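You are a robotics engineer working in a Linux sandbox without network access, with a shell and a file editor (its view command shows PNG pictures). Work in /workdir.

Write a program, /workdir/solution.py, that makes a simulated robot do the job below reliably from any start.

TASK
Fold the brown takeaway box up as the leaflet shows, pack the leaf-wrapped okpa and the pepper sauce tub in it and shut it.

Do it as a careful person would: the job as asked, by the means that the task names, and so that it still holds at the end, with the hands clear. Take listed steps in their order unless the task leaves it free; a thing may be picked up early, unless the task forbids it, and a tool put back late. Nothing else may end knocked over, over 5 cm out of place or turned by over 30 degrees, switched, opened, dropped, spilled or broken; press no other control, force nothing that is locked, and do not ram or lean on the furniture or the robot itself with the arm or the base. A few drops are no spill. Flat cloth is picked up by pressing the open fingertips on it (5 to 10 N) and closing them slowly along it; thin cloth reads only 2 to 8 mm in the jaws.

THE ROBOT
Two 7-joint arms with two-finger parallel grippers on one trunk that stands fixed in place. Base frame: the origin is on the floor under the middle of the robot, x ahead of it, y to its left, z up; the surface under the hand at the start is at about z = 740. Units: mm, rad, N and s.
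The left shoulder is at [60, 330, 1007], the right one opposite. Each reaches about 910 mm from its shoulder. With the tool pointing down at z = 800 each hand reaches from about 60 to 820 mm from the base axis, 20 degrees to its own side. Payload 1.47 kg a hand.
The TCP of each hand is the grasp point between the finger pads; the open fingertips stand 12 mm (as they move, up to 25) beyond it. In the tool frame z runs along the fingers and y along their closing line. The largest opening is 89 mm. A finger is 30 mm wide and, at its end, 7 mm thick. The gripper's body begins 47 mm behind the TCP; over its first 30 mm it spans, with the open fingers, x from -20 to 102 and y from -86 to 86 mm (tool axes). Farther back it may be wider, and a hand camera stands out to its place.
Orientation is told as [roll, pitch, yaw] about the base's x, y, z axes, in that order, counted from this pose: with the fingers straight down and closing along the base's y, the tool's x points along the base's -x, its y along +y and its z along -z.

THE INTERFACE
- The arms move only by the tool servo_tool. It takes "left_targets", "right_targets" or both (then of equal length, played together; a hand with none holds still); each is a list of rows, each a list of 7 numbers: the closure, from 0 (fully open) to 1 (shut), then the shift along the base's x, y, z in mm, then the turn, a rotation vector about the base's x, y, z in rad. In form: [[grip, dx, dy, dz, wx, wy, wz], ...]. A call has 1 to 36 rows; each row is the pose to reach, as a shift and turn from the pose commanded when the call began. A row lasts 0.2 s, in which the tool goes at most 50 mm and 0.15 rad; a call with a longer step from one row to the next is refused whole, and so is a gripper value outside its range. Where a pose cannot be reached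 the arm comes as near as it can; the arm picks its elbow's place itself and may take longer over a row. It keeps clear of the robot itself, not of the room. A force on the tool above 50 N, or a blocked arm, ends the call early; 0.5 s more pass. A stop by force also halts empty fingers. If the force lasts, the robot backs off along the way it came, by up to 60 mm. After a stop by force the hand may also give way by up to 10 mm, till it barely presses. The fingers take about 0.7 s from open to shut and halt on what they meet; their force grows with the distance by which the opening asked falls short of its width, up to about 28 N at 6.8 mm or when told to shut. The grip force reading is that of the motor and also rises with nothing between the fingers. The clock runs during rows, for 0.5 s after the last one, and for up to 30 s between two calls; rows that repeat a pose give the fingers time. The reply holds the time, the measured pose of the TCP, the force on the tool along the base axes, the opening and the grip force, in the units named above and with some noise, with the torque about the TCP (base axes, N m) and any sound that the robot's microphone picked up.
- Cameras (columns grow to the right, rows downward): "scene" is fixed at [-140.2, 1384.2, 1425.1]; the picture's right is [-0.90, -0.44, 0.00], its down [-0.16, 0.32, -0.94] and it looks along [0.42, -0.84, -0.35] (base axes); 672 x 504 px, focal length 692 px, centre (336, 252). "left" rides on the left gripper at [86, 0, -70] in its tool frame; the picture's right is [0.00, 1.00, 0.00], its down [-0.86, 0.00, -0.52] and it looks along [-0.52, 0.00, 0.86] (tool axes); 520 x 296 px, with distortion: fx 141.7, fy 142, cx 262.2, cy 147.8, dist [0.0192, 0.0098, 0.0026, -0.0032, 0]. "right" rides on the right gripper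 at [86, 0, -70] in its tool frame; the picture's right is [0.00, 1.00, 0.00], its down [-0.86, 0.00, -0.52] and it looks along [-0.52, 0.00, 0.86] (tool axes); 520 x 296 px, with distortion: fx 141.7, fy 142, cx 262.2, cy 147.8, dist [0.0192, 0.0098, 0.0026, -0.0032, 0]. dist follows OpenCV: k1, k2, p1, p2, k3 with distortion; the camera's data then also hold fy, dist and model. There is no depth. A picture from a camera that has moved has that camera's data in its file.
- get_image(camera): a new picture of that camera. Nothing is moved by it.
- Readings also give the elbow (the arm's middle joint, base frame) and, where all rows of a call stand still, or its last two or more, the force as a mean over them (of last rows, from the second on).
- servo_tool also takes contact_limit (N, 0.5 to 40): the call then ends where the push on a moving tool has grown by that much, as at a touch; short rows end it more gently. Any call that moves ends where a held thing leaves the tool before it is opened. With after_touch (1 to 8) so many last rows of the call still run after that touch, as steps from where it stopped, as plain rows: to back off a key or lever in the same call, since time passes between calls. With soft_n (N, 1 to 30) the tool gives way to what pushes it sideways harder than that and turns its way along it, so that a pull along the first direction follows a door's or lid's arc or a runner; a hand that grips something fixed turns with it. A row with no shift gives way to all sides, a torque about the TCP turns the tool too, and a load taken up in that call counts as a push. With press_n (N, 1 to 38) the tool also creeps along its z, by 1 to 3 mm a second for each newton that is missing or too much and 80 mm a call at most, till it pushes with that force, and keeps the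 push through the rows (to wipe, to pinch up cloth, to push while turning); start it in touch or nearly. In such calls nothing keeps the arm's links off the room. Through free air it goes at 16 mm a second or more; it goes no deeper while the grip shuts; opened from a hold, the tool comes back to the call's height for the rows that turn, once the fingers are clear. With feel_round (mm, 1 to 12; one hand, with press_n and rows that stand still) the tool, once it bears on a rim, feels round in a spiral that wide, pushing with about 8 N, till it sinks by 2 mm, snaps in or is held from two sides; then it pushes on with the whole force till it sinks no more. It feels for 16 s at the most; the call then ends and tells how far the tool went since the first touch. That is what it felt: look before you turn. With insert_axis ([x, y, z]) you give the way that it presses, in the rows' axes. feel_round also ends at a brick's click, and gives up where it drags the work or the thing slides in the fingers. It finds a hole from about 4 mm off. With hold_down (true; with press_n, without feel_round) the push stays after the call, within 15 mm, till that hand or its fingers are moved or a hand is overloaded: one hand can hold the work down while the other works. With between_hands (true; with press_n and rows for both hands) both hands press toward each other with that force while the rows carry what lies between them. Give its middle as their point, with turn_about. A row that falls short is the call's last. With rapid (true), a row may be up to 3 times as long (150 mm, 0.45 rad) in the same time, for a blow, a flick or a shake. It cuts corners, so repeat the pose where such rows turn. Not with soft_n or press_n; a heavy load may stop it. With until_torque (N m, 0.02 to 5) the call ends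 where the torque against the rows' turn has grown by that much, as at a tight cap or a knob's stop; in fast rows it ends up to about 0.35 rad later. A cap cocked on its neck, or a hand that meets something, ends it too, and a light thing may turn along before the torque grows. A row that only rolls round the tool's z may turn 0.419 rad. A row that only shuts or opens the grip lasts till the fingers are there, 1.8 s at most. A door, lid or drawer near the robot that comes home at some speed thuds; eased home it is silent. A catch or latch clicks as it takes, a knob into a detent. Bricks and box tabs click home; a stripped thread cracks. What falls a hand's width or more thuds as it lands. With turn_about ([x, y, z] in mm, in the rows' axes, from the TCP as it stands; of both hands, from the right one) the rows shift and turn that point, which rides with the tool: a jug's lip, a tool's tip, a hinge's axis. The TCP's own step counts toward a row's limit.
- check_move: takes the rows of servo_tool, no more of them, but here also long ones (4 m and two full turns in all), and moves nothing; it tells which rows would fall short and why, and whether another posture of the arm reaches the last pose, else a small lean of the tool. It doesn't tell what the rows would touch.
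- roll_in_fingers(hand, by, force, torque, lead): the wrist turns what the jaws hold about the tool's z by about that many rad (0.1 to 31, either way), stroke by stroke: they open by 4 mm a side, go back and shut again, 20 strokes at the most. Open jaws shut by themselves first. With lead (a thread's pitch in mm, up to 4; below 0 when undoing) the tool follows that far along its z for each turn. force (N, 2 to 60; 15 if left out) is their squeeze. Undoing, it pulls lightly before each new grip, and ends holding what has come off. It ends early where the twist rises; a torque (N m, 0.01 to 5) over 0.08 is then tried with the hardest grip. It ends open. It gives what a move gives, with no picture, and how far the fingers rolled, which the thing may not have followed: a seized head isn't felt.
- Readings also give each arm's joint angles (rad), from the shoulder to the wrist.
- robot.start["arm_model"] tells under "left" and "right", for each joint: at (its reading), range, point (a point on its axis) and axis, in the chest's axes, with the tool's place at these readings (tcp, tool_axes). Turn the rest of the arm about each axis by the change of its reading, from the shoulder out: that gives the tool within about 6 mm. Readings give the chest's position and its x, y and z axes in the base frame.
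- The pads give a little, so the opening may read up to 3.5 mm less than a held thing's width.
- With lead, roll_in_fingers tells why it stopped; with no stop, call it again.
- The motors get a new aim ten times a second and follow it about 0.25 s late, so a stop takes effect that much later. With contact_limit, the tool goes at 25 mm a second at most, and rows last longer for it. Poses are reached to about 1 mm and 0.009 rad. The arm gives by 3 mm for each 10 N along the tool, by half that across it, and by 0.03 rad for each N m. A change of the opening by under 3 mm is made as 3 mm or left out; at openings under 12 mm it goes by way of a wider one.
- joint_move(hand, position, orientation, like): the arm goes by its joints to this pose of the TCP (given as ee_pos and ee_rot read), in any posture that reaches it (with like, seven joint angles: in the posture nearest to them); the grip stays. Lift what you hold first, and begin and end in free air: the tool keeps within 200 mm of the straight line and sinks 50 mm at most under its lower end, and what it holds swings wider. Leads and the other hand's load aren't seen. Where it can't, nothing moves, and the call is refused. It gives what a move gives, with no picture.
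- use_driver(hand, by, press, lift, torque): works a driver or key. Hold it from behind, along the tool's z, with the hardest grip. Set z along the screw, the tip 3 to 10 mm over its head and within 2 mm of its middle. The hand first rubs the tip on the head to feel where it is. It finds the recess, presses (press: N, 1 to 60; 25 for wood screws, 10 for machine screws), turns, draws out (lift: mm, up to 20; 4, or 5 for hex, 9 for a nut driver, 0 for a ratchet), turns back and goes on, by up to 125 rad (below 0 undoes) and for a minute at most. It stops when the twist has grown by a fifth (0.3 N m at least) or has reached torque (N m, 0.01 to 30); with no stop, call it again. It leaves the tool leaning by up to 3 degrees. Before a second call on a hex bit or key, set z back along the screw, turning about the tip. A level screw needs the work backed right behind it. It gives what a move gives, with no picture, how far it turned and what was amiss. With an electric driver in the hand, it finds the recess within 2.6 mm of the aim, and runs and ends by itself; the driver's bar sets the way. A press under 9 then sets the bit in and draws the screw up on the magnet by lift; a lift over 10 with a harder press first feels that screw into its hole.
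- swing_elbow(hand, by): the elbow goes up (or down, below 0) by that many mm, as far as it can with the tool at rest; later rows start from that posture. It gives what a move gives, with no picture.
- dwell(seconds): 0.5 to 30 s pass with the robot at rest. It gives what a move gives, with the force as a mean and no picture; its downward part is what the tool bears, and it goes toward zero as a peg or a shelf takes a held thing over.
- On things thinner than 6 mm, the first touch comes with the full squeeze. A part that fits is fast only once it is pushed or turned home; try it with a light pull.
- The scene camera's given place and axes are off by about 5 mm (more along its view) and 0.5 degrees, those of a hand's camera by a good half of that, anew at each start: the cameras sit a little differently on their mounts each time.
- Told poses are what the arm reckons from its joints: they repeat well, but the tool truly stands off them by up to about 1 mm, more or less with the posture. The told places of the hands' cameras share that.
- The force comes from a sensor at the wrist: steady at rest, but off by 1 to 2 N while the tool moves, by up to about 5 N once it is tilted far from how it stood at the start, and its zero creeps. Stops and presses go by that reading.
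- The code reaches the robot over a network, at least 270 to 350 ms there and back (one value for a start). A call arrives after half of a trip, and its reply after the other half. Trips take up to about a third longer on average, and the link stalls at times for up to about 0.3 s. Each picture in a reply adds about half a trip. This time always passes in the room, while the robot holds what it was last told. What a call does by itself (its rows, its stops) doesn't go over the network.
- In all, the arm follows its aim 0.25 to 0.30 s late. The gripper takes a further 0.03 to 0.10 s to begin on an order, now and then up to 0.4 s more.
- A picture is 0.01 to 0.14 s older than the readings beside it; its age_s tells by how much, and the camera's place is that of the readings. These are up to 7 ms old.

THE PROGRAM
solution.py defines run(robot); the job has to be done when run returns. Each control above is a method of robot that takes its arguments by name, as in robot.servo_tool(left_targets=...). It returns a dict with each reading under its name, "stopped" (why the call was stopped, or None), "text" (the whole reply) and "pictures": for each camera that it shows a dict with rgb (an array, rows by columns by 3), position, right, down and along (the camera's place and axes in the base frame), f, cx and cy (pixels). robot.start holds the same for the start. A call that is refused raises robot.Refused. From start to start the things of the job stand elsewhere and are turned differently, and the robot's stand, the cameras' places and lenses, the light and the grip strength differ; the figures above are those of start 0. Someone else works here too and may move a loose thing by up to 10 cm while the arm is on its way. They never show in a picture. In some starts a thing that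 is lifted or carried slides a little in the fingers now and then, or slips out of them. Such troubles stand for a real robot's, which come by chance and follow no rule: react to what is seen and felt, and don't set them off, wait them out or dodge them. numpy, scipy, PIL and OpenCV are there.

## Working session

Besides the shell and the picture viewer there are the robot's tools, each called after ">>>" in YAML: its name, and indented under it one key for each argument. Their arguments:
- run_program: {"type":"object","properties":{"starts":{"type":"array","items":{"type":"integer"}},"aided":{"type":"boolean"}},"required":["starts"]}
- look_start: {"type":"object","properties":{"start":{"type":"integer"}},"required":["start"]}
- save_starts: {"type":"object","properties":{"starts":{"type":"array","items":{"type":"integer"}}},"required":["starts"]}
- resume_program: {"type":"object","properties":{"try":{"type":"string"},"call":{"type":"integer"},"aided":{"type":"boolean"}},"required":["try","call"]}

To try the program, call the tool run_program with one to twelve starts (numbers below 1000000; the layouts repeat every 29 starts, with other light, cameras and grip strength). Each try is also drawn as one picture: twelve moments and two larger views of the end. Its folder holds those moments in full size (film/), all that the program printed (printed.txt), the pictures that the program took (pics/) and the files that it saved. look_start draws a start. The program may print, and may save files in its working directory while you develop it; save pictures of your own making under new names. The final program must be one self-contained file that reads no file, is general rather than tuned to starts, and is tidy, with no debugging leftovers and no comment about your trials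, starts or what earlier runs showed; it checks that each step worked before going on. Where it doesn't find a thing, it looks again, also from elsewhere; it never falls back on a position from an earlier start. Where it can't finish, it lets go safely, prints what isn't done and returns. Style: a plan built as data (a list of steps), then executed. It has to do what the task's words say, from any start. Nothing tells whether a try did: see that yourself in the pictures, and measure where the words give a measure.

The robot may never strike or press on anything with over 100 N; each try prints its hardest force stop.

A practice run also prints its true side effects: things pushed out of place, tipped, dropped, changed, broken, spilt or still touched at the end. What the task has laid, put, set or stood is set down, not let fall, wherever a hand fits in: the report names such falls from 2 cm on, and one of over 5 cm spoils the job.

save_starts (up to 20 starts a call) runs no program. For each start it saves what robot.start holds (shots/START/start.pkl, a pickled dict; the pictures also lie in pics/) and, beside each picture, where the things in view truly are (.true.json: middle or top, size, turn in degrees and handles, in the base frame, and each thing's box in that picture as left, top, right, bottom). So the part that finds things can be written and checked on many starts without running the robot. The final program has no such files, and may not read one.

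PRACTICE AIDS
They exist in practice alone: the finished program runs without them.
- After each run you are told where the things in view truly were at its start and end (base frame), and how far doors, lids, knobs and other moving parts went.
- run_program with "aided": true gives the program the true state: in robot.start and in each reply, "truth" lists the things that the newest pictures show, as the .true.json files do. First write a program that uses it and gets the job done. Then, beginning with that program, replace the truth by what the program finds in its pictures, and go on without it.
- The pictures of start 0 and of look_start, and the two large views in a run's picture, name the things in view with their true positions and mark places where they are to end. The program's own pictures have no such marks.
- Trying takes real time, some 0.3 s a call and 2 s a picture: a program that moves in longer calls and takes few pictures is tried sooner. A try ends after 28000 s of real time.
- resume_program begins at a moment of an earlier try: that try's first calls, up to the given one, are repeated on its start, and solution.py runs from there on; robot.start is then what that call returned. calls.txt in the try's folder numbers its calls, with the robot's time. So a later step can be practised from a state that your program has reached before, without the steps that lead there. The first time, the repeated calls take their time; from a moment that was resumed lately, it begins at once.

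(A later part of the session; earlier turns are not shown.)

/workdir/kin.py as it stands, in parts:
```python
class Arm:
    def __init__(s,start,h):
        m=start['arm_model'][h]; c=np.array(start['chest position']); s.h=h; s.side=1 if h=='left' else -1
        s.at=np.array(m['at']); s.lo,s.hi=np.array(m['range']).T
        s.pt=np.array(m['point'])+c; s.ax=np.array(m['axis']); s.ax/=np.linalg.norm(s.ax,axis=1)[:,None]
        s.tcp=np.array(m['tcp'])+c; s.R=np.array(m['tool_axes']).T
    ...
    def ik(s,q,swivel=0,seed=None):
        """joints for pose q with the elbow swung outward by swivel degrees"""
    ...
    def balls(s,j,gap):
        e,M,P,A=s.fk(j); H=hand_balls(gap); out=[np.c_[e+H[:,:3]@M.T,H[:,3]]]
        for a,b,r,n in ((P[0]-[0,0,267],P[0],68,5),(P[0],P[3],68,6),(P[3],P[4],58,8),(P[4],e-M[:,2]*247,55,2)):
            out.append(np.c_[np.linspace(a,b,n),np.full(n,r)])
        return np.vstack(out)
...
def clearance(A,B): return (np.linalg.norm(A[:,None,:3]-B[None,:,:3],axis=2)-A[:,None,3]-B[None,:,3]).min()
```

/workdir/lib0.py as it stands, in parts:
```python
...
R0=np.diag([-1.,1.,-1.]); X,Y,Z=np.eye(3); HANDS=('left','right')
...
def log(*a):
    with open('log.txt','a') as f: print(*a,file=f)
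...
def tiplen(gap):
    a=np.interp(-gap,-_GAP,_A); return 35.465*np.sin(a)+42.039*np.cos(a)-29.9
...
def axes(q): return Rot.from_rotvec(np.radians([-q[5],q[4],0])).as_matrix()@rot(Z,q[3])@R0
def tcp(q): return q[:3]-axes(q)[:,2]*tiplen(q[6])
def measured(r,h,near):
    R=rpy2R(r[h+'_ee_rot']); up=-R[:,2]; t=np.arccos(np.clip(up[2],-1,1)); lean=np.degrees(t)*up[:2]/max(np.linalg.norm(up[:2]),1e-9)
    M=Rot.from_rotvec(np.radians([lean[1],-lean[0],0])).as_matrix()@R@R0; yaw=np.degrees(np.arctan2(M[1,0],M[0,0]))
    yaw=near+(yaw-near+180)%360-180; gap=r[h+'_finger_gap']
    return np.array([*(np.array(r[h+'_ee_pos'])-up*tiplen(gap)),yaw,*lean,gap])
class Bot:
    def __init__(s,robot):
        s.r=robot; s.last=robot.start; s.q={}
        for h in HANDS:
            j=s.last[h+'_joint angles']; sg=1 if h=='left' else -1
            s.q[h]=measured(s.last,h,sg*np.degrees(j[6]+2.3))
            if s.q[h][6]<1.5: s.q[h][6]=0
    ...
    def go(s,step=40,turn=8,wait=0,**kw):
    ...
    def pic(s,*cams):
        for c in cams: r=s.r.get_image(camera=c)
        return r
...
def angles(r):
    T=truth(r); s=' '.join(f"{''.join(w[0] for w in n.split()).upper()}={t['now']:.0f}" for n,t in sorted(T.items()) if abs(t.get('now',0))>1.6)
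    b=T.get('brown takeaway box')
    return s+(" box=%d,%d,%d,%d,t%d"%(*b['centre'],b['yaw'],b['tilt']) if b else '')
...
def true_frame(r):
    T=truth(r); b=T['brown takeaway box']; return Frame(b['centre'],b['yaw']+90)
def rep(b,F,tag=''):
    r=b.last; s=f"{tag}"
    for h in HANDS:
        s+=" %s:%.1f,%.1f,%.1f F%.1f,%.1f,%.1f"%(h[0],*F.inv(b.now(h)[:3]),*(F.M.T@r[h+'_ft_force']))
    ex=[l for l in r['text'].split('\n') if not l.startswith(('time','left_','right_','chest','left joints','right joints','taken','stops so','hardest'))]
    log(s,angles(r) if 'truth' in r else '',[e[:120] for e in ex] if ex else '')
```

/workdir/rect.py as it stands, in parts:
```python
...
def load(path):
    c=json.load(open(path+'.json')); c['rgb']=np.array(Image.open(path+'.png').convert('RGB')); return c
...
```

View /workdir/v/a.png

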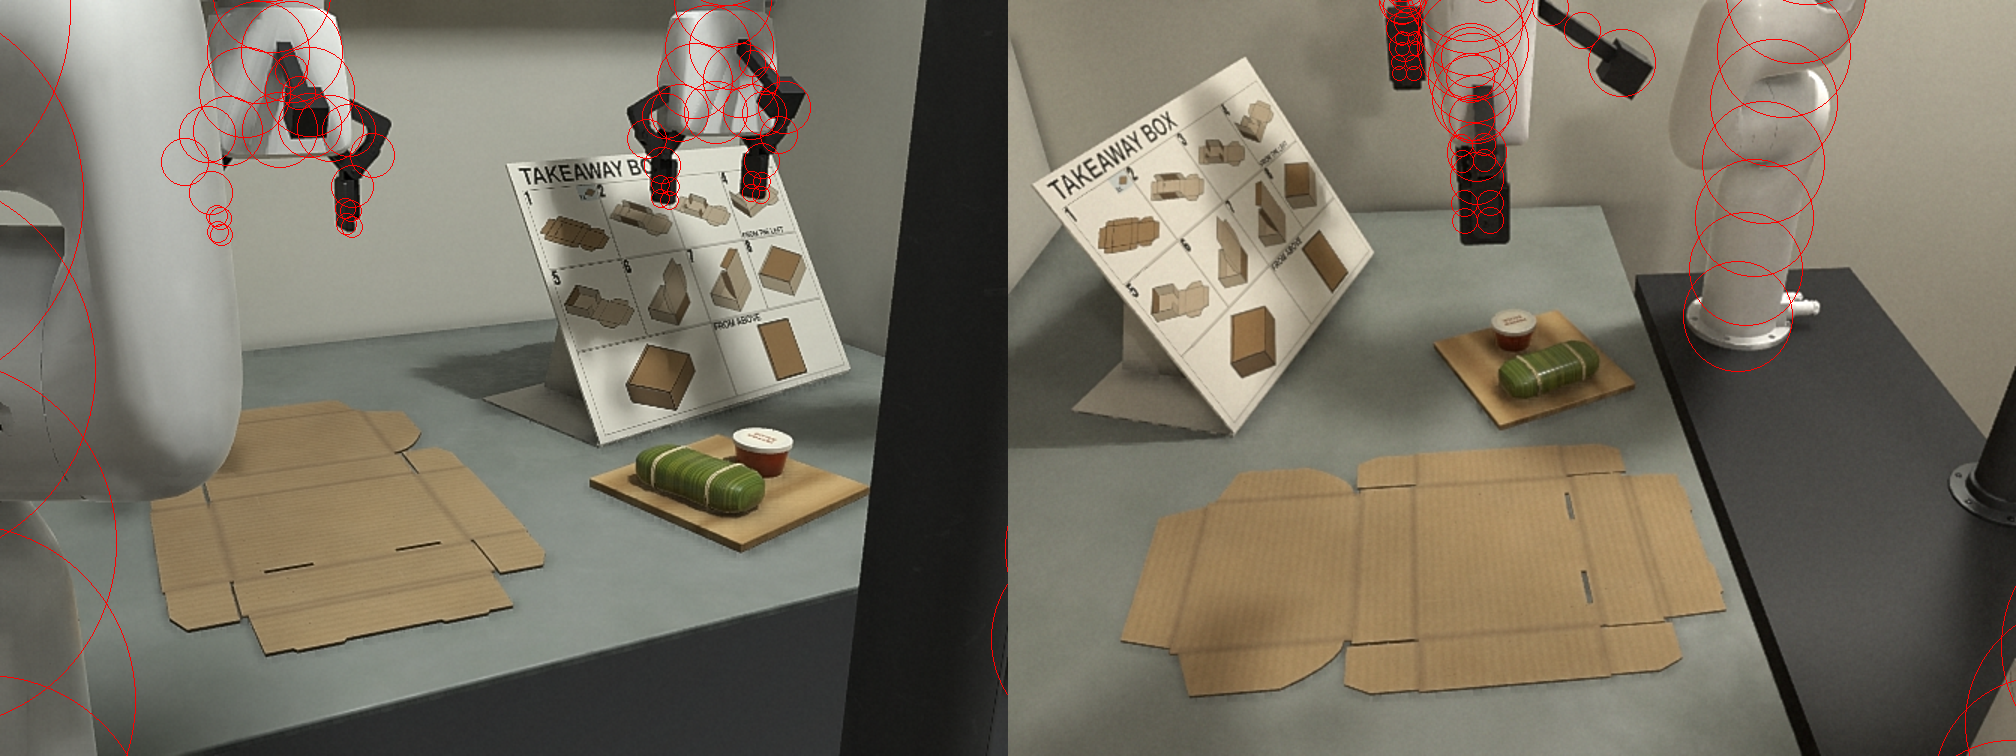

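```bash
cd /workdir; cat >> lib0.py <<'E'
def side(h): return 1 if h=='left' else -1
def other(h): return 'left' if h=='right' else 'right'
def pad(F,u,v,w,out,lean,gap,yaw):
    """pose whose outer pad's lower edge is at (u,v,w); out = outward direction in the box frame"""
    o=np.array(out,float); t=np.radians(lean); c=np.array([u,v])-o*gap/2*np.cos(t)
    return F(c[0],c[1],w+gap/2*np.sin(t),yaw=yaw,lean=o*lean,gap=gap)
def jm(b,h,q,swivel=None):
    a=b.arm[h]; j=a.ik(q,(30 if h=='left' else 10) if swivel is None else swivel)
    if j is None: log('NO IK',h,q); raise SystemExit
    b.last=b.r.joint_move(hand=h,position=tcp(q).tolist(),orientation=Rot.from_matrix(axes(q)@R0).as_euler('xyz').tolist(),like=j.tolist())
    g=b.q[h][6]; b.q[h]=q.copy(); b.q[h][6]=g; b.q[h][:3]=tcp(q)+axes(q)[:,2]*tiplen(g)
    if b.last['stopped']: log('JM stopped',b.last['stopped']); raise SystemExit
    if abs(g-q[6])>1: b.go(**{h:q},wait=3)
def up(q,d): return q+np.r_[0,0,d,0,0,0,0]
def clr(b): return clearance(*[b.arm[h].balls(np.array(b.last[h+'_joint angles']),b.q[h][6]) for h in HANDS])
def start(robot):
    b=Bot(robot); b.arm={h:Arm(ARMS,h) for h in HANDS}; return b
E
python3 - <<'E'
import pickle
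st=pickle.load(open('/workdir/shots/20/start.pkl','rb'))
open('/workdir/kin.py','a').write('ARMS='+repr({k:st[k] for k in('arm_model','chest position')})+'\n')
s=open('/workdir/lib0.py').read()
s=s.replace("""s.q[h]=measured(s.last,h,sg*np.degrees(j[6]+2.3))""","""p=s.last[h+'_ee_pos']; s.q[h]=measured(s.last,h,np.degrees(np.arctan2(p[1]-330*sg,p[0]-60)+sg*(j[6]+2.8)))""")
s=s.replace("log(s,angles(r)","log(s,'c%.0f'%clr(b),angles(r)")
open('/workdir/lib0.py','w').write(s)
E
cat > steps.py <<'E'
def hold(b,h,q,force=20):
    jm(b,h,up(q,110)); b.go(**{h:up(q,10)}); b.go(**{h:up(q,3-force*0.68)},step=4,wait=1)
def release(b,h,d=130):
    b.go(**{h:[up(b.q[h],20),up(b.q[h],d)]})
def fold_side(b,h,over):
    s=side(h); F=true_frame(b.last); o=other(h)
    hq=F(0,-45,0,yaw=-180,lean=(0,-28)) if s>0 else F(0,30,0,yaw=270,lean=(0,28))
    hold(b,o,hq); rep(b,F,'hold'); F=true_frame(b.last)
    P=lambda v,w,lean=5: pad(F,0,s*v,w,(0,s),lean,44,180*s)
    jm(b,h,P(147,90)); b.go(**{h:[P(147,6),P(147,-0.3)]},wait=1); rep(b,F,' down')
    b.go(**{h:P(131.7,-0.3)},step=2,wait=1); rep(b,F,' in')
    arc=lambda t: P(91.5+50.2*np.cos(np.radians(t))-np.interp(t,[25,55],[10,4]),48.5*np.sin(np.radians(t)))
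    for a in (15,35,55):
        b.go(**{h:[arc(t) for t in np.arange(a-20+2.5,a+1,2.5) if t>0]}); rep(b,F,f' arc{a}')
    b.go(**{h:P(92,36,12)},step=4); rep(b,F,' upright')
    for v in over:
        b.go(**{h:P(v,34,15)},step=4,wait=2); rep(b,F,f' over{v}')
        b.go(**{h:P(100,34,15)},step=6,wait=2); rep(b,F,' off')
    b.pic('scene',h)
    release(b,h); release(b,o); rep(b,F,'done')
E
cat > e.py <<'E'
def run(robot):
    b=start(robot); F=true_frame(b.last)
    jm(b,'left',F(0,200,200,yaw=180))
    fold_side(b,'left',(80,74,70))
    jm(b,'right',F(0,-200,200,yaw=-180))
    fold_side(b,'right',(70,))
E
cat > B <<'E'
#!/bin/bash
cd /workdir; cat lib0.py kin.py steps.py e.py > solution.py; python3 -m py_compile solution.py
E
chmod +x B; ./B
```

```text
(no output)
```

>>> run_program:
  starts: [20]
  aided: true

```text
start 20: the program ran to its end; ended at 90 s after 43 calls; force stops 1, the hardest at 69 N; side effects: none; picture: runs/013_start20/film.png
truly, at the start (base frame, mm): brown takeaway box middle [411.0, 222.0, 741.0], turned -59.0 degrees; leaf-wrapped okpa middle [367.0, -87.0, 765.0], turned -25.0 degrees; brown takeaway box inside top [412.0, 223.0, 743.0], turned -59.0 degrees; pepper sauce tub middle [326.0, -164.0, 764.0], turned -28.0 degrees; serving board middle [347.0, -124.0, 744.0], turned -28.0 degrees; brown takeaway box right front ear middle [383.0, 69.0, 741.0], turned to -0.0 degrees (shut 90.0, open 0.0); box leaflet middle [703.0, -167.0, 873.0], turned -86.0 degrees; brown takeaway box right side middle [471.0, 122.0, 741.0], turned to 0.0 degrees (shut 90.0, open 0.0); brown takeaway box front wall middle [323.0, 170.0, 741.0], turned to -0.0 degrees (shut 90.0, open 0.0); brown takeaway box back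 wall middle [498.0, 275.0, 741.0], turned to -0.0 degrees (shut 90.0, open 0.0); brown takeaway box left side middle [350.0, 322.0, 741.0], turned to 0.0 degrees (shut 90.0, open 0.0); brown takeaway box wall top middle [299.0, 155.0, 741.0], turned to -0.0 degrees (shut 90.0, open 0.0); brown takeaway box left front ear middle [263.0, 269.0, 741.0], turned to -0.0 degrees (shut 90.0, open 0.0); brown takeaway box left back ear middle [437.0, 374.0, 741.0], turned to 0.0 degrees (shut 90.0, open 0.0); brown takeaway box inner wall middle [275.0, 140.0, 741.0], turned to -0.0 degrees (shut 90.0, open 0.0); brown takeaway box right back ear middle [557.0, 175.0, 741.0], turned to 0.0 degrees (shut 90.0, open 0.0)
truly, at the end (base frame, mm): brown takeaway box middle [410.0, 231.0, 742.0], turned -59.0 degrees; leaf-wrapped okpa middle [367.0, -87.0, 765.0], turned -25.0 degrees; brown takeaway box inside top [412.0, 232.0, 743.0], turned -59.0 degrees; pepper sauce tub middle [326.0, -164.0, 764.0], turned -28.0 degrees; brown takeaway box left side middle [351.0, 331.0, 747.0], turned to 13.0 degrees (shut 90.0, open 0.0); brown takeaway box front wall middle [323.0, 179.0, 742.0], turned to 0.0 degrees (shut 90.0, open 0.0); brown takeaway box right side middle [470.0, 131.0, 742.0], turned to -0.0 degrees (shut 90.0, open 0.0); brown takeaway box back wall middle [498.0, 283.0, 742.0], turned to -0.0 degrees (shut 90.0, open 0.0); brown takeaway box left front ear middle [263.0, 278.0, 747.0], turned to 0.0 degrees (shut 90.0, open 0.0); brown takeaway box left back ear middle [438.0, 382.0, 747.0], turned to 0.1 degrees (shut 90.0, open 0.0); brown takeaway box wall top middle [298.0, 165.0, 742.0], turned to -0.0 degrees (shut 90.0, open 0.0); brown takeaway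 box right back ear middle [557.0, 183.0, 742.0], turned to 0.1 degrees (shut 90.0, open 0.0); brown takeaway box right front ear middle [382.0, 79.0, 742.0], turned to 0.1 degrees (shut 90.0, open 0.0); brown takeaway box inner wall middle [274.0, 150.0, 742.0], turned to -0.0 degrees (shut 90.0, open 0.0); brown takeaway box lid middle [580.0, 333.0, 742.0], turned to 0.0 degrees (shut 90.0, open 0.0); brown takeaway box left lid wing middle [529.0, 425.0, 741.0], turned to 0.0 degrees (shut 90.0, open 0.0)
truly, parts that move: brown takeaway box right front ear turns from 90 (shut) to 0 (open) degrees: -0 at the start, -0 to 0.1 on the way, 0.1 at the end; brown takeaway box right side turns from 90 (shut) to 0 (open) degrees: 0 at the start, 0 to 0.1 on the way, -0 at the end; brown takeaway box front wall turns from 90 (shut) to 0 (open) degrees: -0 at the start, -0 to -0 on the way, 0 at the end; brown takeaway box back wall turns from 90 (shut) to 0 (open) degrees: -0 at the start, -0 to 0.1 on the way, -0 at the end; brown takeaway box left side turns from 90 (shut) to 0 (open) degrees: 0 at the start, 0 to 31.3 on the way, 13 at the end; brown takeaway box wall top turns from 90 (shut) to 0 (open) degrees: -0 at the start, -0 to -0 on the way, -0 at the end; brown takeaway box left front ear turns from 90 (shut) to 0 (open) degrees: -0 at the start, -0 to -0 on the way, 0 at the end; brown takeaway box left back ear turns from 90 (shut) to 0 (open) degrees: 0 at the start, 0 to 0.1 on the way, 0.1 at the end
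```

```bash
cd /workdir; ./L | cut -c1-250
```

```text
/workdir/runs/013_start20/
hold l:-0.5,199.9,200.3 F0.3,0.4,0.2 r:2.7,-44.1,3.2 F-7.9,-3.4,21.4 c236  box=412,224,741,-59,t0 ['head pan, tilt: [0.199, 1.038]']
 down l:-0.4,125.6,2.6 F-2.4,1.4,6.3 r:1.2,-45.2,3.2 F-7.0,-2.0,20.8 c100  box=412,224,741,-59,t0 ['head pan, tilt: [0.199, 1.038]']
 in l:0.5,115.2,2.3 F2.0,15.5,6.7 r:2.0,-46.4,3.4 F-5.8,-3.5,20.7 c90  box=414,223,741,-59,t0 ['head pan, tilt: [0.199, 1.038]']
 arc15 l:-0.1,113.3,12.8 F2.4,11.8,-0.7 r:2.5,-47.4,3.1 F-5.4,-4.5,20.6 c90 LS=12 box=414,222,741,-58,t0 ['head pan, tilt: [0.199, 1.038]']
 arc35 l:-0.6,106.7,28.5 F0.9,9.0,0.4 r:2.7,-47.8,3.1 F-4.9,-5.1,20.5 c81 LS=31 box=415,222,741,-58,t0 ['head pan, tilt: [0.199, 1.038]']
 arc55 l:-0.4,94.6,41.8 F-0.2,0.1,0.1 r:2.8,-47.8,3.1 F-4.4,-4.7,20.1 c69 LS=13 box=415,222,741,-58,t0 ['head pan, tilt: [0.199, 1.038]']
 upright l:-0.4,70.7,41.2 F0.1,0.6,0.2 r:2.8,-47.7,3.1 F-4.5,-4.6,20.4 c53 LS=13 box=415,222,741,-58,t0 ['head pan, tilt: [0.199, 1.038]']
 over80 l:-0.0,58.6,40.0 F-0.1,0.2,0.3 r:2.9,-47.6,3.1 F-4.2,-4.5,20.1 c45 LS=13 box=415,222,741,-58,t0 ['head pan, tilt: [0.199, 1.038]']
 off l:-0.2,78.9,40.4 F0.3,0.4,-0.4 r:2.9,-47.6,3.2 F-4.2,-4.3,20.3 c65 LS=13 box=415,222,741,-58,t0 ['head pan, tilt: [0.199, 1.038]']
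 over74 l:0.3,52.7,40.4 F0.2,0.7,0.4 r:3.1,-47.6,3.2 F-4.0,-4.1,20.2 c40 LS=13 box=415,222,741,-58,t0 ['head pan, tilt: [0.199, 1.038]']
 off l:-0.5,78.6,40.1 F-0.3,0.2,-0.3 r:3.1,-47.5,3.2 F-3.9,-4.1,20.1 c65 LS=13 box=415,222,741,-58,t0 ['head pan, tilt: [0.199, 1.038]']
 over70 l:-0.2,49.2,40.1 F0.0,0.4,0.4 r:3.2,-47.4,3.2 F-3.6,-3.8,20.0 c36 LS=13 box=415,222,741,-58,t0 ['head pan, tilt: [0.199, 1.038]']
 off l:-0.4,78.5,40.3 F0.0,0.2,0.1 r:3.3,-47.3,3.2 F-3.5,-3.7,20.0 c65 LS=13 box=415,222,741,-58,t0 ['head pan, tilt: [0.199, 1.038]']
done l:0.0,79.1,170.0 F-0.1,0.5,0.4 r:-2.7,-46.8,118.5 F0.1,-0.1,-0.4 c66 LS=13 box=414,222,741,-58,t0 ['head pan, tilt: [0.199, 1.038]']
stopped: stopped in row 5 (left hand): the force on the tool passed its limit at 69 N (the readings are from after the stop); the commanded pose is now the measured one
hold l:1.7,29.7,9.9 F-0.2,-0.8,3.7 r:-6.1,-198.3,199.9 F-0.1,0.3,0.1 c235 LS=13 box=415,221,741,-58,t0 ['head pan, tilt: [0.199, 1.038]', 'stopped in row 5 (left hand): the force on the tool passed its limit at 69 N (the readings are from after the s
 down l:0.4,31.2,10.9 F-0.1,0.3,0.1 r:0.1,-125.0,2.3 F-1.0,0.4,2.2 c94 LS=13 box=415,221,741,-58,t0 ['head pan, tilt: [0.199, 1.038]']
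 in l:0.4,31.2,10.9 F-0.4,0.5,0.4 r:0.2,-110.4,2.4 F0.1,-1.7,2.9 c80 LS=13 box=411,229,742,-59,t0 ['head pan, tilt: [0.199, 1.038]']
 arc15 l:0.5,31.2,10.8 F-0.0,0.7,0.2 r:0.2,-107.8,14.7 F0.1,-0.3,-0.1 c85 LS=13 box=410,231,742,-59,t0 ['head pan, tilt: [0.199, 1.038]']
 arc35 l:0.5,31.2,10.8 F-0.3,0.5,0.2 r:0.4,-102.6,29.6 F0.1,-0.2,-0.2 c88 LS=13 box=410,231,742,-59,t0 ['head pan, tilt: [0.199, 1.038]']
 arc55 l:0.5,31.2,10.8 F-0.1,0.4,0.3 r:0.1,-94.1,42.2 F-0.3,0.2,0.1 c82 LS=13 box=410,231,742,-59,t0 ['head pan, tilt: [0.199, 1.038]']
 upright l:0.5,31.2,10.9 F-0.2,0.7,0.0 r:0.4,-70.7,41.1 F-0.6,-0.1,0.1 c65 LS=13 box=410,231,742,-59,t0 ['head pan, tilt: [0.199, 1.038]']
 over70 l:0.5,31.2,10.8 F0.1,0.6,0.3 r:-0.1,-48.7,40.0 F-0.1,-0.0,-0.1 c45 LS=13 box=410,231,742,-59,t0 ['head pan, tilt: [0.199, 1.038]']
 off l:0.5,31.2,10.8 F-0.1,0.9,0.3 r:0.5,-78.3,39.5 F-0.2,0.1,-0.2 c73 LS=13 box=410,231,742,-59,t0 ['head pan, tilt: [0.199, 1.038]']
done l:0.1,31.1,141.1 F-0.2,0.0,0.5 r:-0.3,-78.6,169.4 F-0.4,-0.0,0.1 c73 LS=13 box=410,231,742,-59,t0 ['head pan, tilt: [0.199, 1.038]']
```

```bash
cd /workdir && cat lib0.py && cat steps.py && cat e.py && cat B L
```

```text
import numpy as np, json, pickle
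from scipy.spatial.transform import Rotation as Rot
from PIL import Image
R0=np.diag([-1.,1.,-1.]); X,Y,Z=np.eye(3); HANDS=('left','right')
def rpy2R(r): return Rot.from_euler('xyz',r).as_matrix()@R0
def rot(axis,deg):
    a=np.array(axis,float); return Rot.from_rotvec(a/np.linalg.norm(a)*np.radians(deg)).as_matrix()
def log(*a):
    with open('log.txt','a') as f: print(*a,file=f)
_A=np.linspace(0,0.9,91); _GAP=2*(35+35.465*np.cos(_A)-42.039*np.sin(_A)-26)
def tiplen(gap):
    a=np.interp(-gap,-_GAP,_A); return 35.465*np.sin(a)+42.039*np.cos(a)-29.9
# pose vector: tip x,y,z, yaw, lean x, lean y (deg, way the top leans), gap
def axes(q): return Rot.from_rotvec(np.radians([-q[5],q[4],0])).as_matrix()@rot(Z,q[3])@R0
def tcp(q): return q[:3]-axes(q)[:,2]*tiplen(q[6])
def measured(r,h,near):
    R=rpy2R(r[h+'_ee_rot']); up=-R[:,2]; t=np.arccos(np.clip(up[2],-1,1)); lean=np.degrees(t)*up[:2]/max(np.linalg.norm(up[:2]),1e-9)
    M=Rot.from_rotvec(np.radians([lean[1],-lean[0],0])).as_matrix()@R@R0; yaw=np.degrees(np.arctan2(M[1,0],M[0,0]))
    yaw=near+(yaw-near+180)%360-180; gap=r[h+'_finger_gap']
    return np.array([*(np.array(r[h+'_ee_pos'])-up*tiplen(gap)),yaw,*lean,gap])
class Bot:
    def __init__(s,robot):
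        s.r=robot; s.last=robot.start; s.q={}
        for h in HANDS:
            j=s.last[h+'_joint angles']; sg=1 if h=='left' else -1
            p=s.last[h+'_ee_pos']; s.q[h]=measured(s.last,h,np.degrees(np.arctan2(p[1]-330*sg,p[0]-60)+sg*(j[6]+2.8)))
            if s.q[h][6]<1.5: s.q[h][6]=0
    def now(s,h): return measured(s.last,h,s.q[h][3])
    def go(s,step=40,turn=8,wait=0,**kw):
        way={h:np.atleast_2d(kw.pop(h)) for h in HANDS if h in kw}
        n=max(len(w) for w in way.values()); rows={h:[] for h in way}; cur={h:s.q[h] for h in way}
        for i in range(n):
            nx={h:w[min(i,len(w)-1)] for h,w in way.items()}
            m=1
            for h in way:
                d=nx[h]-cur[h]; m=max(m,np.linalg.norm(d[:3])/step,np.hypot(d[3],np.linalg.norm(d[4:6]))/min(turn,7.5))
            m=int(np.ceil(m))
            for h in way: rows[h]+=[cur[h]+(nx[h]-cur[h])*k/m for k in range(1,m+1)]
            cur=nx
        for h in way: rows[h]+=[rows[h][-1]]*wait
        N=len(next(iter(rows.values())))
        for a in range(0,N,36):
            args={h+'_targets':[[float(np.clip(1-q[6]/89,0,1)),*map(float,tcp(q)-tcp(s.q[h])),*map(float,Rot.from_matrix(axes(q)@axes(s.q[h]).T).as_rotvec())] for q in rows[h][a:a+36]] for h in way}
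            s.last=s.r.servo_tool(**args,**kw); before=dict(s.q)
            for h in way: s.q[h]=rows[h][a:a+36][-1]
            st=s.last['stopped']
            if st and "row's line" in st:
                k=int(st.split('row ')[1].split()[0])
                for h in way:
                    path=[before[h]]+rows[h][a:a+36]; m=s.now(h)[:3]; best=None
                    for j in range(max(0,k-4),k):
                        A,B=path[j],path[j+1]; d=(B-A)[:3]; t=np.clip((m-A[:3])@d/max(d@d,1e-9),0,1); q=A+t*(B-A)
                        if best is None or np.linalg.norm(q[:3]-m)<=best[0]: best=(np.linalg.norm(q[:3]-m),q)
                    s.q[h]=best[1]
                break
            if st or 'press_n' in kw:
                if st: log('stopped:',st)
                for h in way: s.q[h]=np.r_[s.now(h)[:6],s.q[h][6]]
                break
            if 'out of reach' in s.last['text']:
                log(s.last['text']); raise SystemExit
        return s.last
    def pic(s,*cams):
        for c in cams: r=s.r.get_image(camera=c)
        return r
def truth(r): return {t['name'].replace('brown takeaway box ',''):t for t in r['truth']}
def angles(r):
    T=truth(r); s=' '.join(f"{''.join(w[0] for w in n.split()).upper()}={t['now']:.0f}" for n,t in sorted(T.items()) if abs(t.get('now',0))>1.6)
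    b=T.get('brown takeaway box')
    return s+(" box=%d,%d,%d,%d,t%d"%(*b['centre'],b['yaw'],b['tilt']) if b else '')
class Frame:
    def __init__(s,o,psi): s.o=np.array([o[0],o[1],740.]); s.M=rot(Z,psi); s.psi=psi
    def P(s,u,v,w): return s.o+s.M@np.array([u,v,w])
    def inv(s,p): return s.M.T@(np.array(p)-s.o)
    def __call__(s,u,v,w,yaw=0,lean=(0,0),gap=0): return np.array([*s.P(u,v,w),yaw+s.psi,*(s.M[:2,:2]@lean),gap])
def true_frame(r):
    T=truth(r); b=T['brown takeaway box']; return Frame(b['centre'],b['yaw']+90)
def rep(b,F,tag=''):
    r=b.last; s=f"{tag}"
    for h in HANDS:
        s+=" %s:%.1f,%.1f,%.1f F%.1f,%.1f,%.1f"%(h[0],*F.inv(b.now(h)[:3]),*(F.M.T@r[h+'_ft_force']))
    ex=[l for l in r['text'].split('\n') if not l.startswith(('time','left_','right_','chest','left joints','right joints','taken','stops so','hardest'))]
    log(s,'c%.0f'%clr(b),angles(r) if 'truth' in r else '',[e[:120] for e in ex] if ex else '')
def side(h): return 1 if h=='left' else -1
def other(h): return 'left' if h=='right' else 'right'
def pad(F,u,v,w,out,lean,gap,yaw):
    """pose whose outer pad's lower edge is at (u,v,w); out = outward direction in the box frame"""
    o=np.array(out,float); t=np.radians(lean); c=np.array([u,v])-o*gap/2*np.cos(t)
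    return F(c[0],c[1],w+gap/2*np.sin(t),yaw=yaw,lean=o*lean,gap=gap)
def jm(b,h,q,swivel=None):
    a=b.arm[h]; j=a.ik(q,(30 if h=='left' else 10) if swivel is None else swivel)
    if j is None: log('NO IK',h,q); raise SystemExit
    b.last=b.r.joint_move(hand=h,position=tcp(q).tolist(),orientation=Rot.from_matrix(axes(q)@R0).as_euler('xyz').tolist(),like=j.tolist())
    g=b.q[h][6]; b.q[h]=q.copy(); b.q[h][6]=g; b.q[h][:3]=tcp(q)+axes(q)[:,2]*tiplen(g)
    if b.last['stopped']: log('JM stopped',b.last['stopped']); raise SystemExit
    if abs(g-q[6])>1: b.go(**{h:q},wait=3)
def up(q,d): return q+np.r_[0,0,d,0,0,0,0]
def clr(b): return clearance(*[b.arm[h].balls(np.array(b.last[h+'_joint angles']),b.q[h][6]) for h in HANDS])
def start(robot):
    b=Bot(robot); b.arm={h:Arm(ARMS,h) for h in HANDS}; return b
def hold(b,h,q,force=20):
    jm(b,h,up(q,110)); b.go(**{h:up(q,10)}); b.go(**{h:up(q,3-force*0.68)},step=4,wait=1)
def release(b,h,d=130):
    b.go(**{h:[up(b.q[h],20),up(b.q[h],d)]})
def fold_side(b,h,over):
    s=side(h); F=true_frame(b.last); o=other(h)
    hq=F(0,-45,0,yaw=-180,lean=(0,-28)) if s>0 else F(0,30,0,yaw=270,lean=(0,28))
    hold(b,o,hq); rep(b,F,'hold'); F=true_frame(b.last)
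    P=lambda v,w,lean=5: pad(F,0,s*v,w,(0,s),lean,44,180*s)
    jm(b,h,P(147,90)); b.go(**{h:[P(147,6),P(147,-0.3)]},wait=1); rep(b,F,' down')
    b.go(**{h:P(131.7,-0.3)},step=2,wait=1); rep(b,F,' in')
    arc=lambda t: P(91.5+50.2*np.cos(np.radians(t))-np.interp(t,[25,55],[10,4]),48.5*np.sin(np.radians(t)))
    for a in (15,35,55):
        b.go(**{h:[arc(t) for t in np.arange(a-20+2.5,a+1,2.5) if t>0]}); rep(b,F,f' arc{a}')
    b.go(**{h:P(92,36,12)},step=4); rep(b,F,' upright')
    for v in over:
        b.go(**{h:P(v,34,15)},step=4,wait=2); rep(b,F,f' over{v}')
        b.go(**{h:P(100,34,15)},step=6,wait=2); rep(b,F,' off')
    b.pic('scene',h)
    release(b,h); release(b,o); rep(b,F,'done')
def run(robot):
    b=start(robot); F=true_frame(b.last)
    jm(b,'left',F(0,200,200,yaw=180))
    fold_side(b,'left',(80,74,70))
    jm(b,'right',F(0,-200,200,yaw=-180))
    fold_side(b,'right',(70,))
#!/bin/bash
cd /workdir; cat lib0.py kin.py steps.py e.py > solution.py; python3 -m py_compile solution.py
#!/bin/bash
d=$(ls -d /workdir/runs/*/ | tail -1); echo $d; cat $d/log.txt
```

```bash
cd /workdir && cat kin.py | cut -c1-220 && cat rect.py mont.py && ls runs && cat shots/20/pics/000_left.true.json | head -c 3500
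```

```text
class Arm:
    def __init__(s,start,h):
        m=start['arm_model'][h]; c=np.array(start['chest position']); s.h=h; s.side=1 if h=='left' else -1
        s.at=np.array(m['at']); s.lo,s.hi=np.array(m['range']).T
        s.pt=np.array(m['point'])+c; s.ax=np.array(m['axis']); s.ax/=np.linalg.norm(s.ax,axis=1)[:,None]
        s.tcp=np.array(m['tcp'])+c; s.R=np.array(m['tool_axes']).T
    def fk(s,j):
        M=np.eye(3); t=np.zeros(3); P=np.zeros((7,3)); A=np.zeros((7,3))
        for i in range(7):
            P[i]=M@s.pt[i]+t; a=A[i]=M@s.ax[i]; d=j[i]-s.at[i]
            K=np.array([[0,-a[2],a[1]],[a[2],0,-a[0]],[-a[1],a[0],0]]); T=np.eye(3)+np.sin(d)*K+(1-np.cos(d))*K@K
            t=T@(t-P[i])+P[i]; M=T@M
        return M@s.tcp+t,M@s.R,P,A
    def ik(s,q,swivel=0,seed=None):
        """joints for pose q with the elbow swung outward by swivel degrees"""
        p,R=tcp(q),axes(q); sh=s.pt[0]
        d=p-R[:,2]*247-sh; az=np.arctan2(d[1],d[0]); out=np.array([-np.sin(az),np.cos(az),0])*s.side
        n=out*np.cos(np.radians(swivel))-np.cross(d/np.linalg.norm(d),out*s.side)*np.sin(np.radians(swivel))
        best=None
        for j in ([seed] if seed is not None else s.seeds(q,az,np.hypot(*d[:2]),swivel)):
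            j=np.array(j,float)
            for it in range(60):
                e,M,P,A=s.fk(j)
                err=np.r_[(p-e)/200,Rot.from_matrix(R@M.T).as_rotvec(),-(P[3]-sh)@n/200]
                if np.abs(err).max()<2e-3: break
                J=np.vstack([np.cross(A,e-P).T/200,A.T,np.cross(A,P[3]-P)@n/200*(np.arange(7)<3)])
                dj=J.T@np.linalg.solve(J@J.T+1e-3*np.eye(7),err); j+=dj*min(1,0.4/np.abs(dj).max())
            else: continue
            j[[0,2,4,6]]=(j[[0,2,4,6]]+np.pi)%(2*np.pi)-np.pi
            m=min((j-s.lo).min(),(s.hi-j).min())
            if m>0 and P[3][2]>sh[2] and (best is None or min(m,0.5)>min(best[0],0.5)): best=(m,j)
        return None if best is None else best[1]
    def seeds(s,q,az,r,swivel):
        j7=s.side*np.radians(q[3])-s.side*az+s.j7off
        return [[-s.side*az+a,b,c,d,0,1.3,j7] for a,b,c,d in ((0,0.5,0,1.7),(-0.8,0.5,0.8,2),(0.8,-0.5,-0.8,2.2),(1.5,-0.5,-1.5,2.2))]
    j7off=-3.14
    def balls(s,j,gap):
        e,M,P,A=s.fk(j); H=hand_balls(gap); out=[np.c_[e+H[:,:3]@M.T,H[:,3]]]
        for a,b,r,n in ((P[0]-[0,0,267],P[0],68,5),(P[0],P[3],68,6),(P[3],P[4],58,8),(P[4],e-M[:,2]*247,55,2)):
            out.append(np.c_[np.linspace(a,b,n),np.full(n,r)])
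        return np.vstack(out)
def hand_balls(gap):
    t=tiplen(gap); g=gap/2
    B=[(0,0,-205,48),(0,0,-165,42),(0,0,-70,28),(94,0,-78,21),(68,0,-98,11),(48,0,-112,11)]
    for k in (-1,1):
        B+=[(0,k*12,-125,37),(0,k*24,-97,33),(0,k*38,-70,25),(0,k*(g+26),t-61,17),(0,k*(g+61)/2,-68,20),(0,k*(g+9),t-38,16)]
        B+=[(x,k*(g+5),t-z,8) for x in (-8,8) for z in (8,20)]
    return np.array(B,float)
def clearance(A,B): return (np.linalg.norm(A[:,None,:3]-B[None,:,:3],axis=2)-A[:,None,3]-B[None,:,3]).min()
ARMS={'arm_model': {'left': {'at': [1.39173, -0.66619, -0.78051, 2.09858, -0.44855, 1.55125, -2.40245], 'range': [[-3.05433, 3.05433], [-2.02458, 2.05949], [-3.05433, 3.05433], [-0.05236, 3.15905], [-3.05433, 3.05433], [
import numpy as np, json, cv2
from PIL import Image, ImageDraw
def load(path):
    c=json.load(open(path+'.json')); c['rgb']=np.array(Image.open(path+'.png').convert('RGB')); return c
def project(c,P):
    d=np.asarray(P,float)-np.array(c['position']); z=d@np.array(c['along']); z=np.where(z<1,np.nan,z)
    x=d@np.array(c['right'])/z; y=d@np.array(c['down'])/z
    if 'dist' in c:
        k1,k2,p1,p2,k3=c['dist']; r=x*x+y*y; s=1+k1*r+k2*r*r+k3*r**3
        x,y=x*s+2*p1*x*y+p2*(r+2*x*x), y*s+p1*(r+2*y*y)+2*p2*x*y
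    return np.stack([c['f']*x+c['cx'],c.get('fy',c['f'])*y+c['cy']],-1)
def rectify(c,o,psi,ur,vr,s,z=743):
    u=np.arange(ur[1],ur[0],-1/s); v=np.arange(vr[1],vr[0],-1/s)
    V,U=np.meshgrid(v,u); a=np.radians(psi)
    P=np.stack([o[0]+U*np.cos(a)-V*np.sin(a),o[1]+U*np.sin(a)+V*np.cos(a),U*0+z],-1)
    q=np.nan_to_num(project(c,P),nan=-10).astype(np.float32)-0.5
    return cv2.remap(c['rgb'],q[...,0],q[...,1],cv2.INTER_CUBIC)
import sys
from PIL import Image, ImageDraw
def mont(files,out,cols,scale=1.0,labels=None):
    ims=[Image.open(f).convert('RGB') if isinstance(f,str) else f for f in files]
    ims=[i.resize((int(i.width*scale),int(i.height*scale)),Image.LANCZOS) for i in ims]
    w=max(i.width for i in ims);h=max(i.height for i in ims)
    rows=(len(ims)+cols-1)//cols
    M=Image.new('RGB',(w*cols,h*rows))
    for k,i in enumerate(ims):
        M.paste(i,((k%cols)*w,(k//cols)*h))
        if labels: ImageDraw.Draw(M).text(((k%cols)*w+3,(k//cols)*h+3),str(labels[k]),fill=(255,255,0))
    M.save(out)
003_start10
004_start10
005_start21
006_start21
007_start21
008_start21
009_start21
010_start21
011_start21
012_start21
013_start20
{"time_s": 0.0, "things": [{"name": "brown takeaway box", "centre": [411.0, 222.0, 741.0], "size": [183.0, 153.0, 3.0], "yaw": -59.0, "tilt": 0, "foot_top_z": [740.0, 743.0], "box": [215, 52, 302, 138]}, {"name": "leaf-wrapped okpa", "centre": [367.0, -87.0, 765.0], "size": [115.0, 53.0, 32.0], "yaw": -25.0, "tilt": 1, "foot_top_z": [748.0, 781.0], "box": [111, 54, 146, 109]}, {"name": "brown takeaway box inside", "top": [412.0, 223.0, 743.0], "size": [156.0, 116.0], "yaw": -59.0}, {"name": "pepper sauce tub", "centre": [326.0, -164.0, 764.0], "size": [53.0, 53.0, 31.0], "yaw": -28.0, "tilt": 0, "foot_top_z": [749.0, 780.0], "box": [52, 44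, 100, 78]}, {"name": "serving board", "centre": [347.0, -124.0, 744.0], "size": [170.0, 180.0, 9.0], "yaw": -28.0, "tilt": 0, "foot_top_z": [740.0, 749.0], "box": [48, -2, 164, 120]}, {"name": "brown takeaway box right front ear", "centre": [383.0, 69.0, 741.0], "handles": [[361.0, 61.0, 741.0]], "moves": "turns", "axis": [-0.52, 0.86, 0.0], "pivot": [408.0, 84.0, 741.0], "now": -0.0, "shut_open": [90.0, 0.0], "box": [189, 75, 215, 105]}, {"name": "box leaflet", "centre": [703.0, -167.0, 873.0], "size": [420.0, 193.0, 265.0], "yaw": -86.0, "tilt": 0, "foot_top_z": [740.0, 1005.0], "box": [-29, 156, 219, 304]}, {"name": "brown takeaway box right side", "centre": [471.0, 122.0, 741.0], "moves": "turns", "axis": [-0.86, -0.52, 0.0], "pivot": [458.0, 144.0, 741.0], "now": 0.0, "shut_open": [90.0, 0.0], "box": [203, 96, 247, 145]}, {"name": "brown takeaway box front wall", "centre": [323.0, 170.0, 741.0], "moves": "turns", "axis": [-0.52, 0.86, 0.0], "pivot": [345.0, 183.0, 741.0], "now": -0.0, "shut_open": [90.0, 0.0], "box": [201, 26, 275, 94]}, {"name": "brown takeaway box back wall", "centre": [498.0, 275.0, 741.0], "moves": "turns", "axis": [0.52, -0.86, 0.0], "pivot": [476.0, 262.0, 741.0], "now": -0.0, "shut_open": [90.0, 0.0], "box": [248, 108, 308, 149]}, {"name": "brown takeaway box left side", "centre": [350.0, 322.0, 741.0], "moves": "turns", "axis": [0.86, 0.52, 0.0], "pivot": [363.0, 300.0, 741.0], "now": 0.0, "shut_open": [90.0, 0.0], "box": [276, 39, 318, 108]}, {"name": "brown takeaway box wall top", "centre": [299.0, 155.0, 741.0], "moves": "turns", "axis": [-0.52, 0.86, 0.0], "pivot": [302.0, 157.0, 741.0], "now": -0.0, "shut_open": [90.0, 0.0], "box": [201, 24, 264, 76]}, {"name": "brown takeaway box left front ear", "centre": [263.0, 269.0, 741.0], "handles":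 [[248.0, 249.0, 741.0]], "moves": "turns", "axis": [-0.52, 0.86, 0.0], "pivot": [287.0, 285.0, 741.0], "now": -0.0, "shut_open": [90.0, 0.0], "box": [264, 11, 295, 53]}, {"name": "brown takeaway box left back ear", "centre": [437.0, 374.0, 741.0], "handles": [[461.0, 377.0, 741.0]], "moves": "turns", "axis": [0.52, -0.86, 0.0], "pivot": [413.0, 360.0, 741.0], "now": 0.0, "shut_open": [90.0, 0.0], "box": [302, 99, 321, 123]}, {"name": "brown takeaway box inner wall", "centre": [275.0, 140.0, 741.0], "handles": [[261.0, 132.0, 741.0]], "moves": "turns", "axis": [-0.52, 0.86, 0.0], "pivot": [296.0, 153.0, 741.0], "now": -0.0, "shut_open": [90.0, 0.0], "box": [185, -4, 262, 74]}, {"name": "brown takeaway box right back ear", "centre": [557.0, 175.0, 741.0], "handles": [[574.0, 189.0, 741.0]], "moves": "turns", "axis": [0.52, -0.86, 0.0], "pivot": [534.0, 159.0, 741.0], "now": 0.0, "shut_open": [90.0, 0.0], "box": [235, 138, 256, 155]}]}
```

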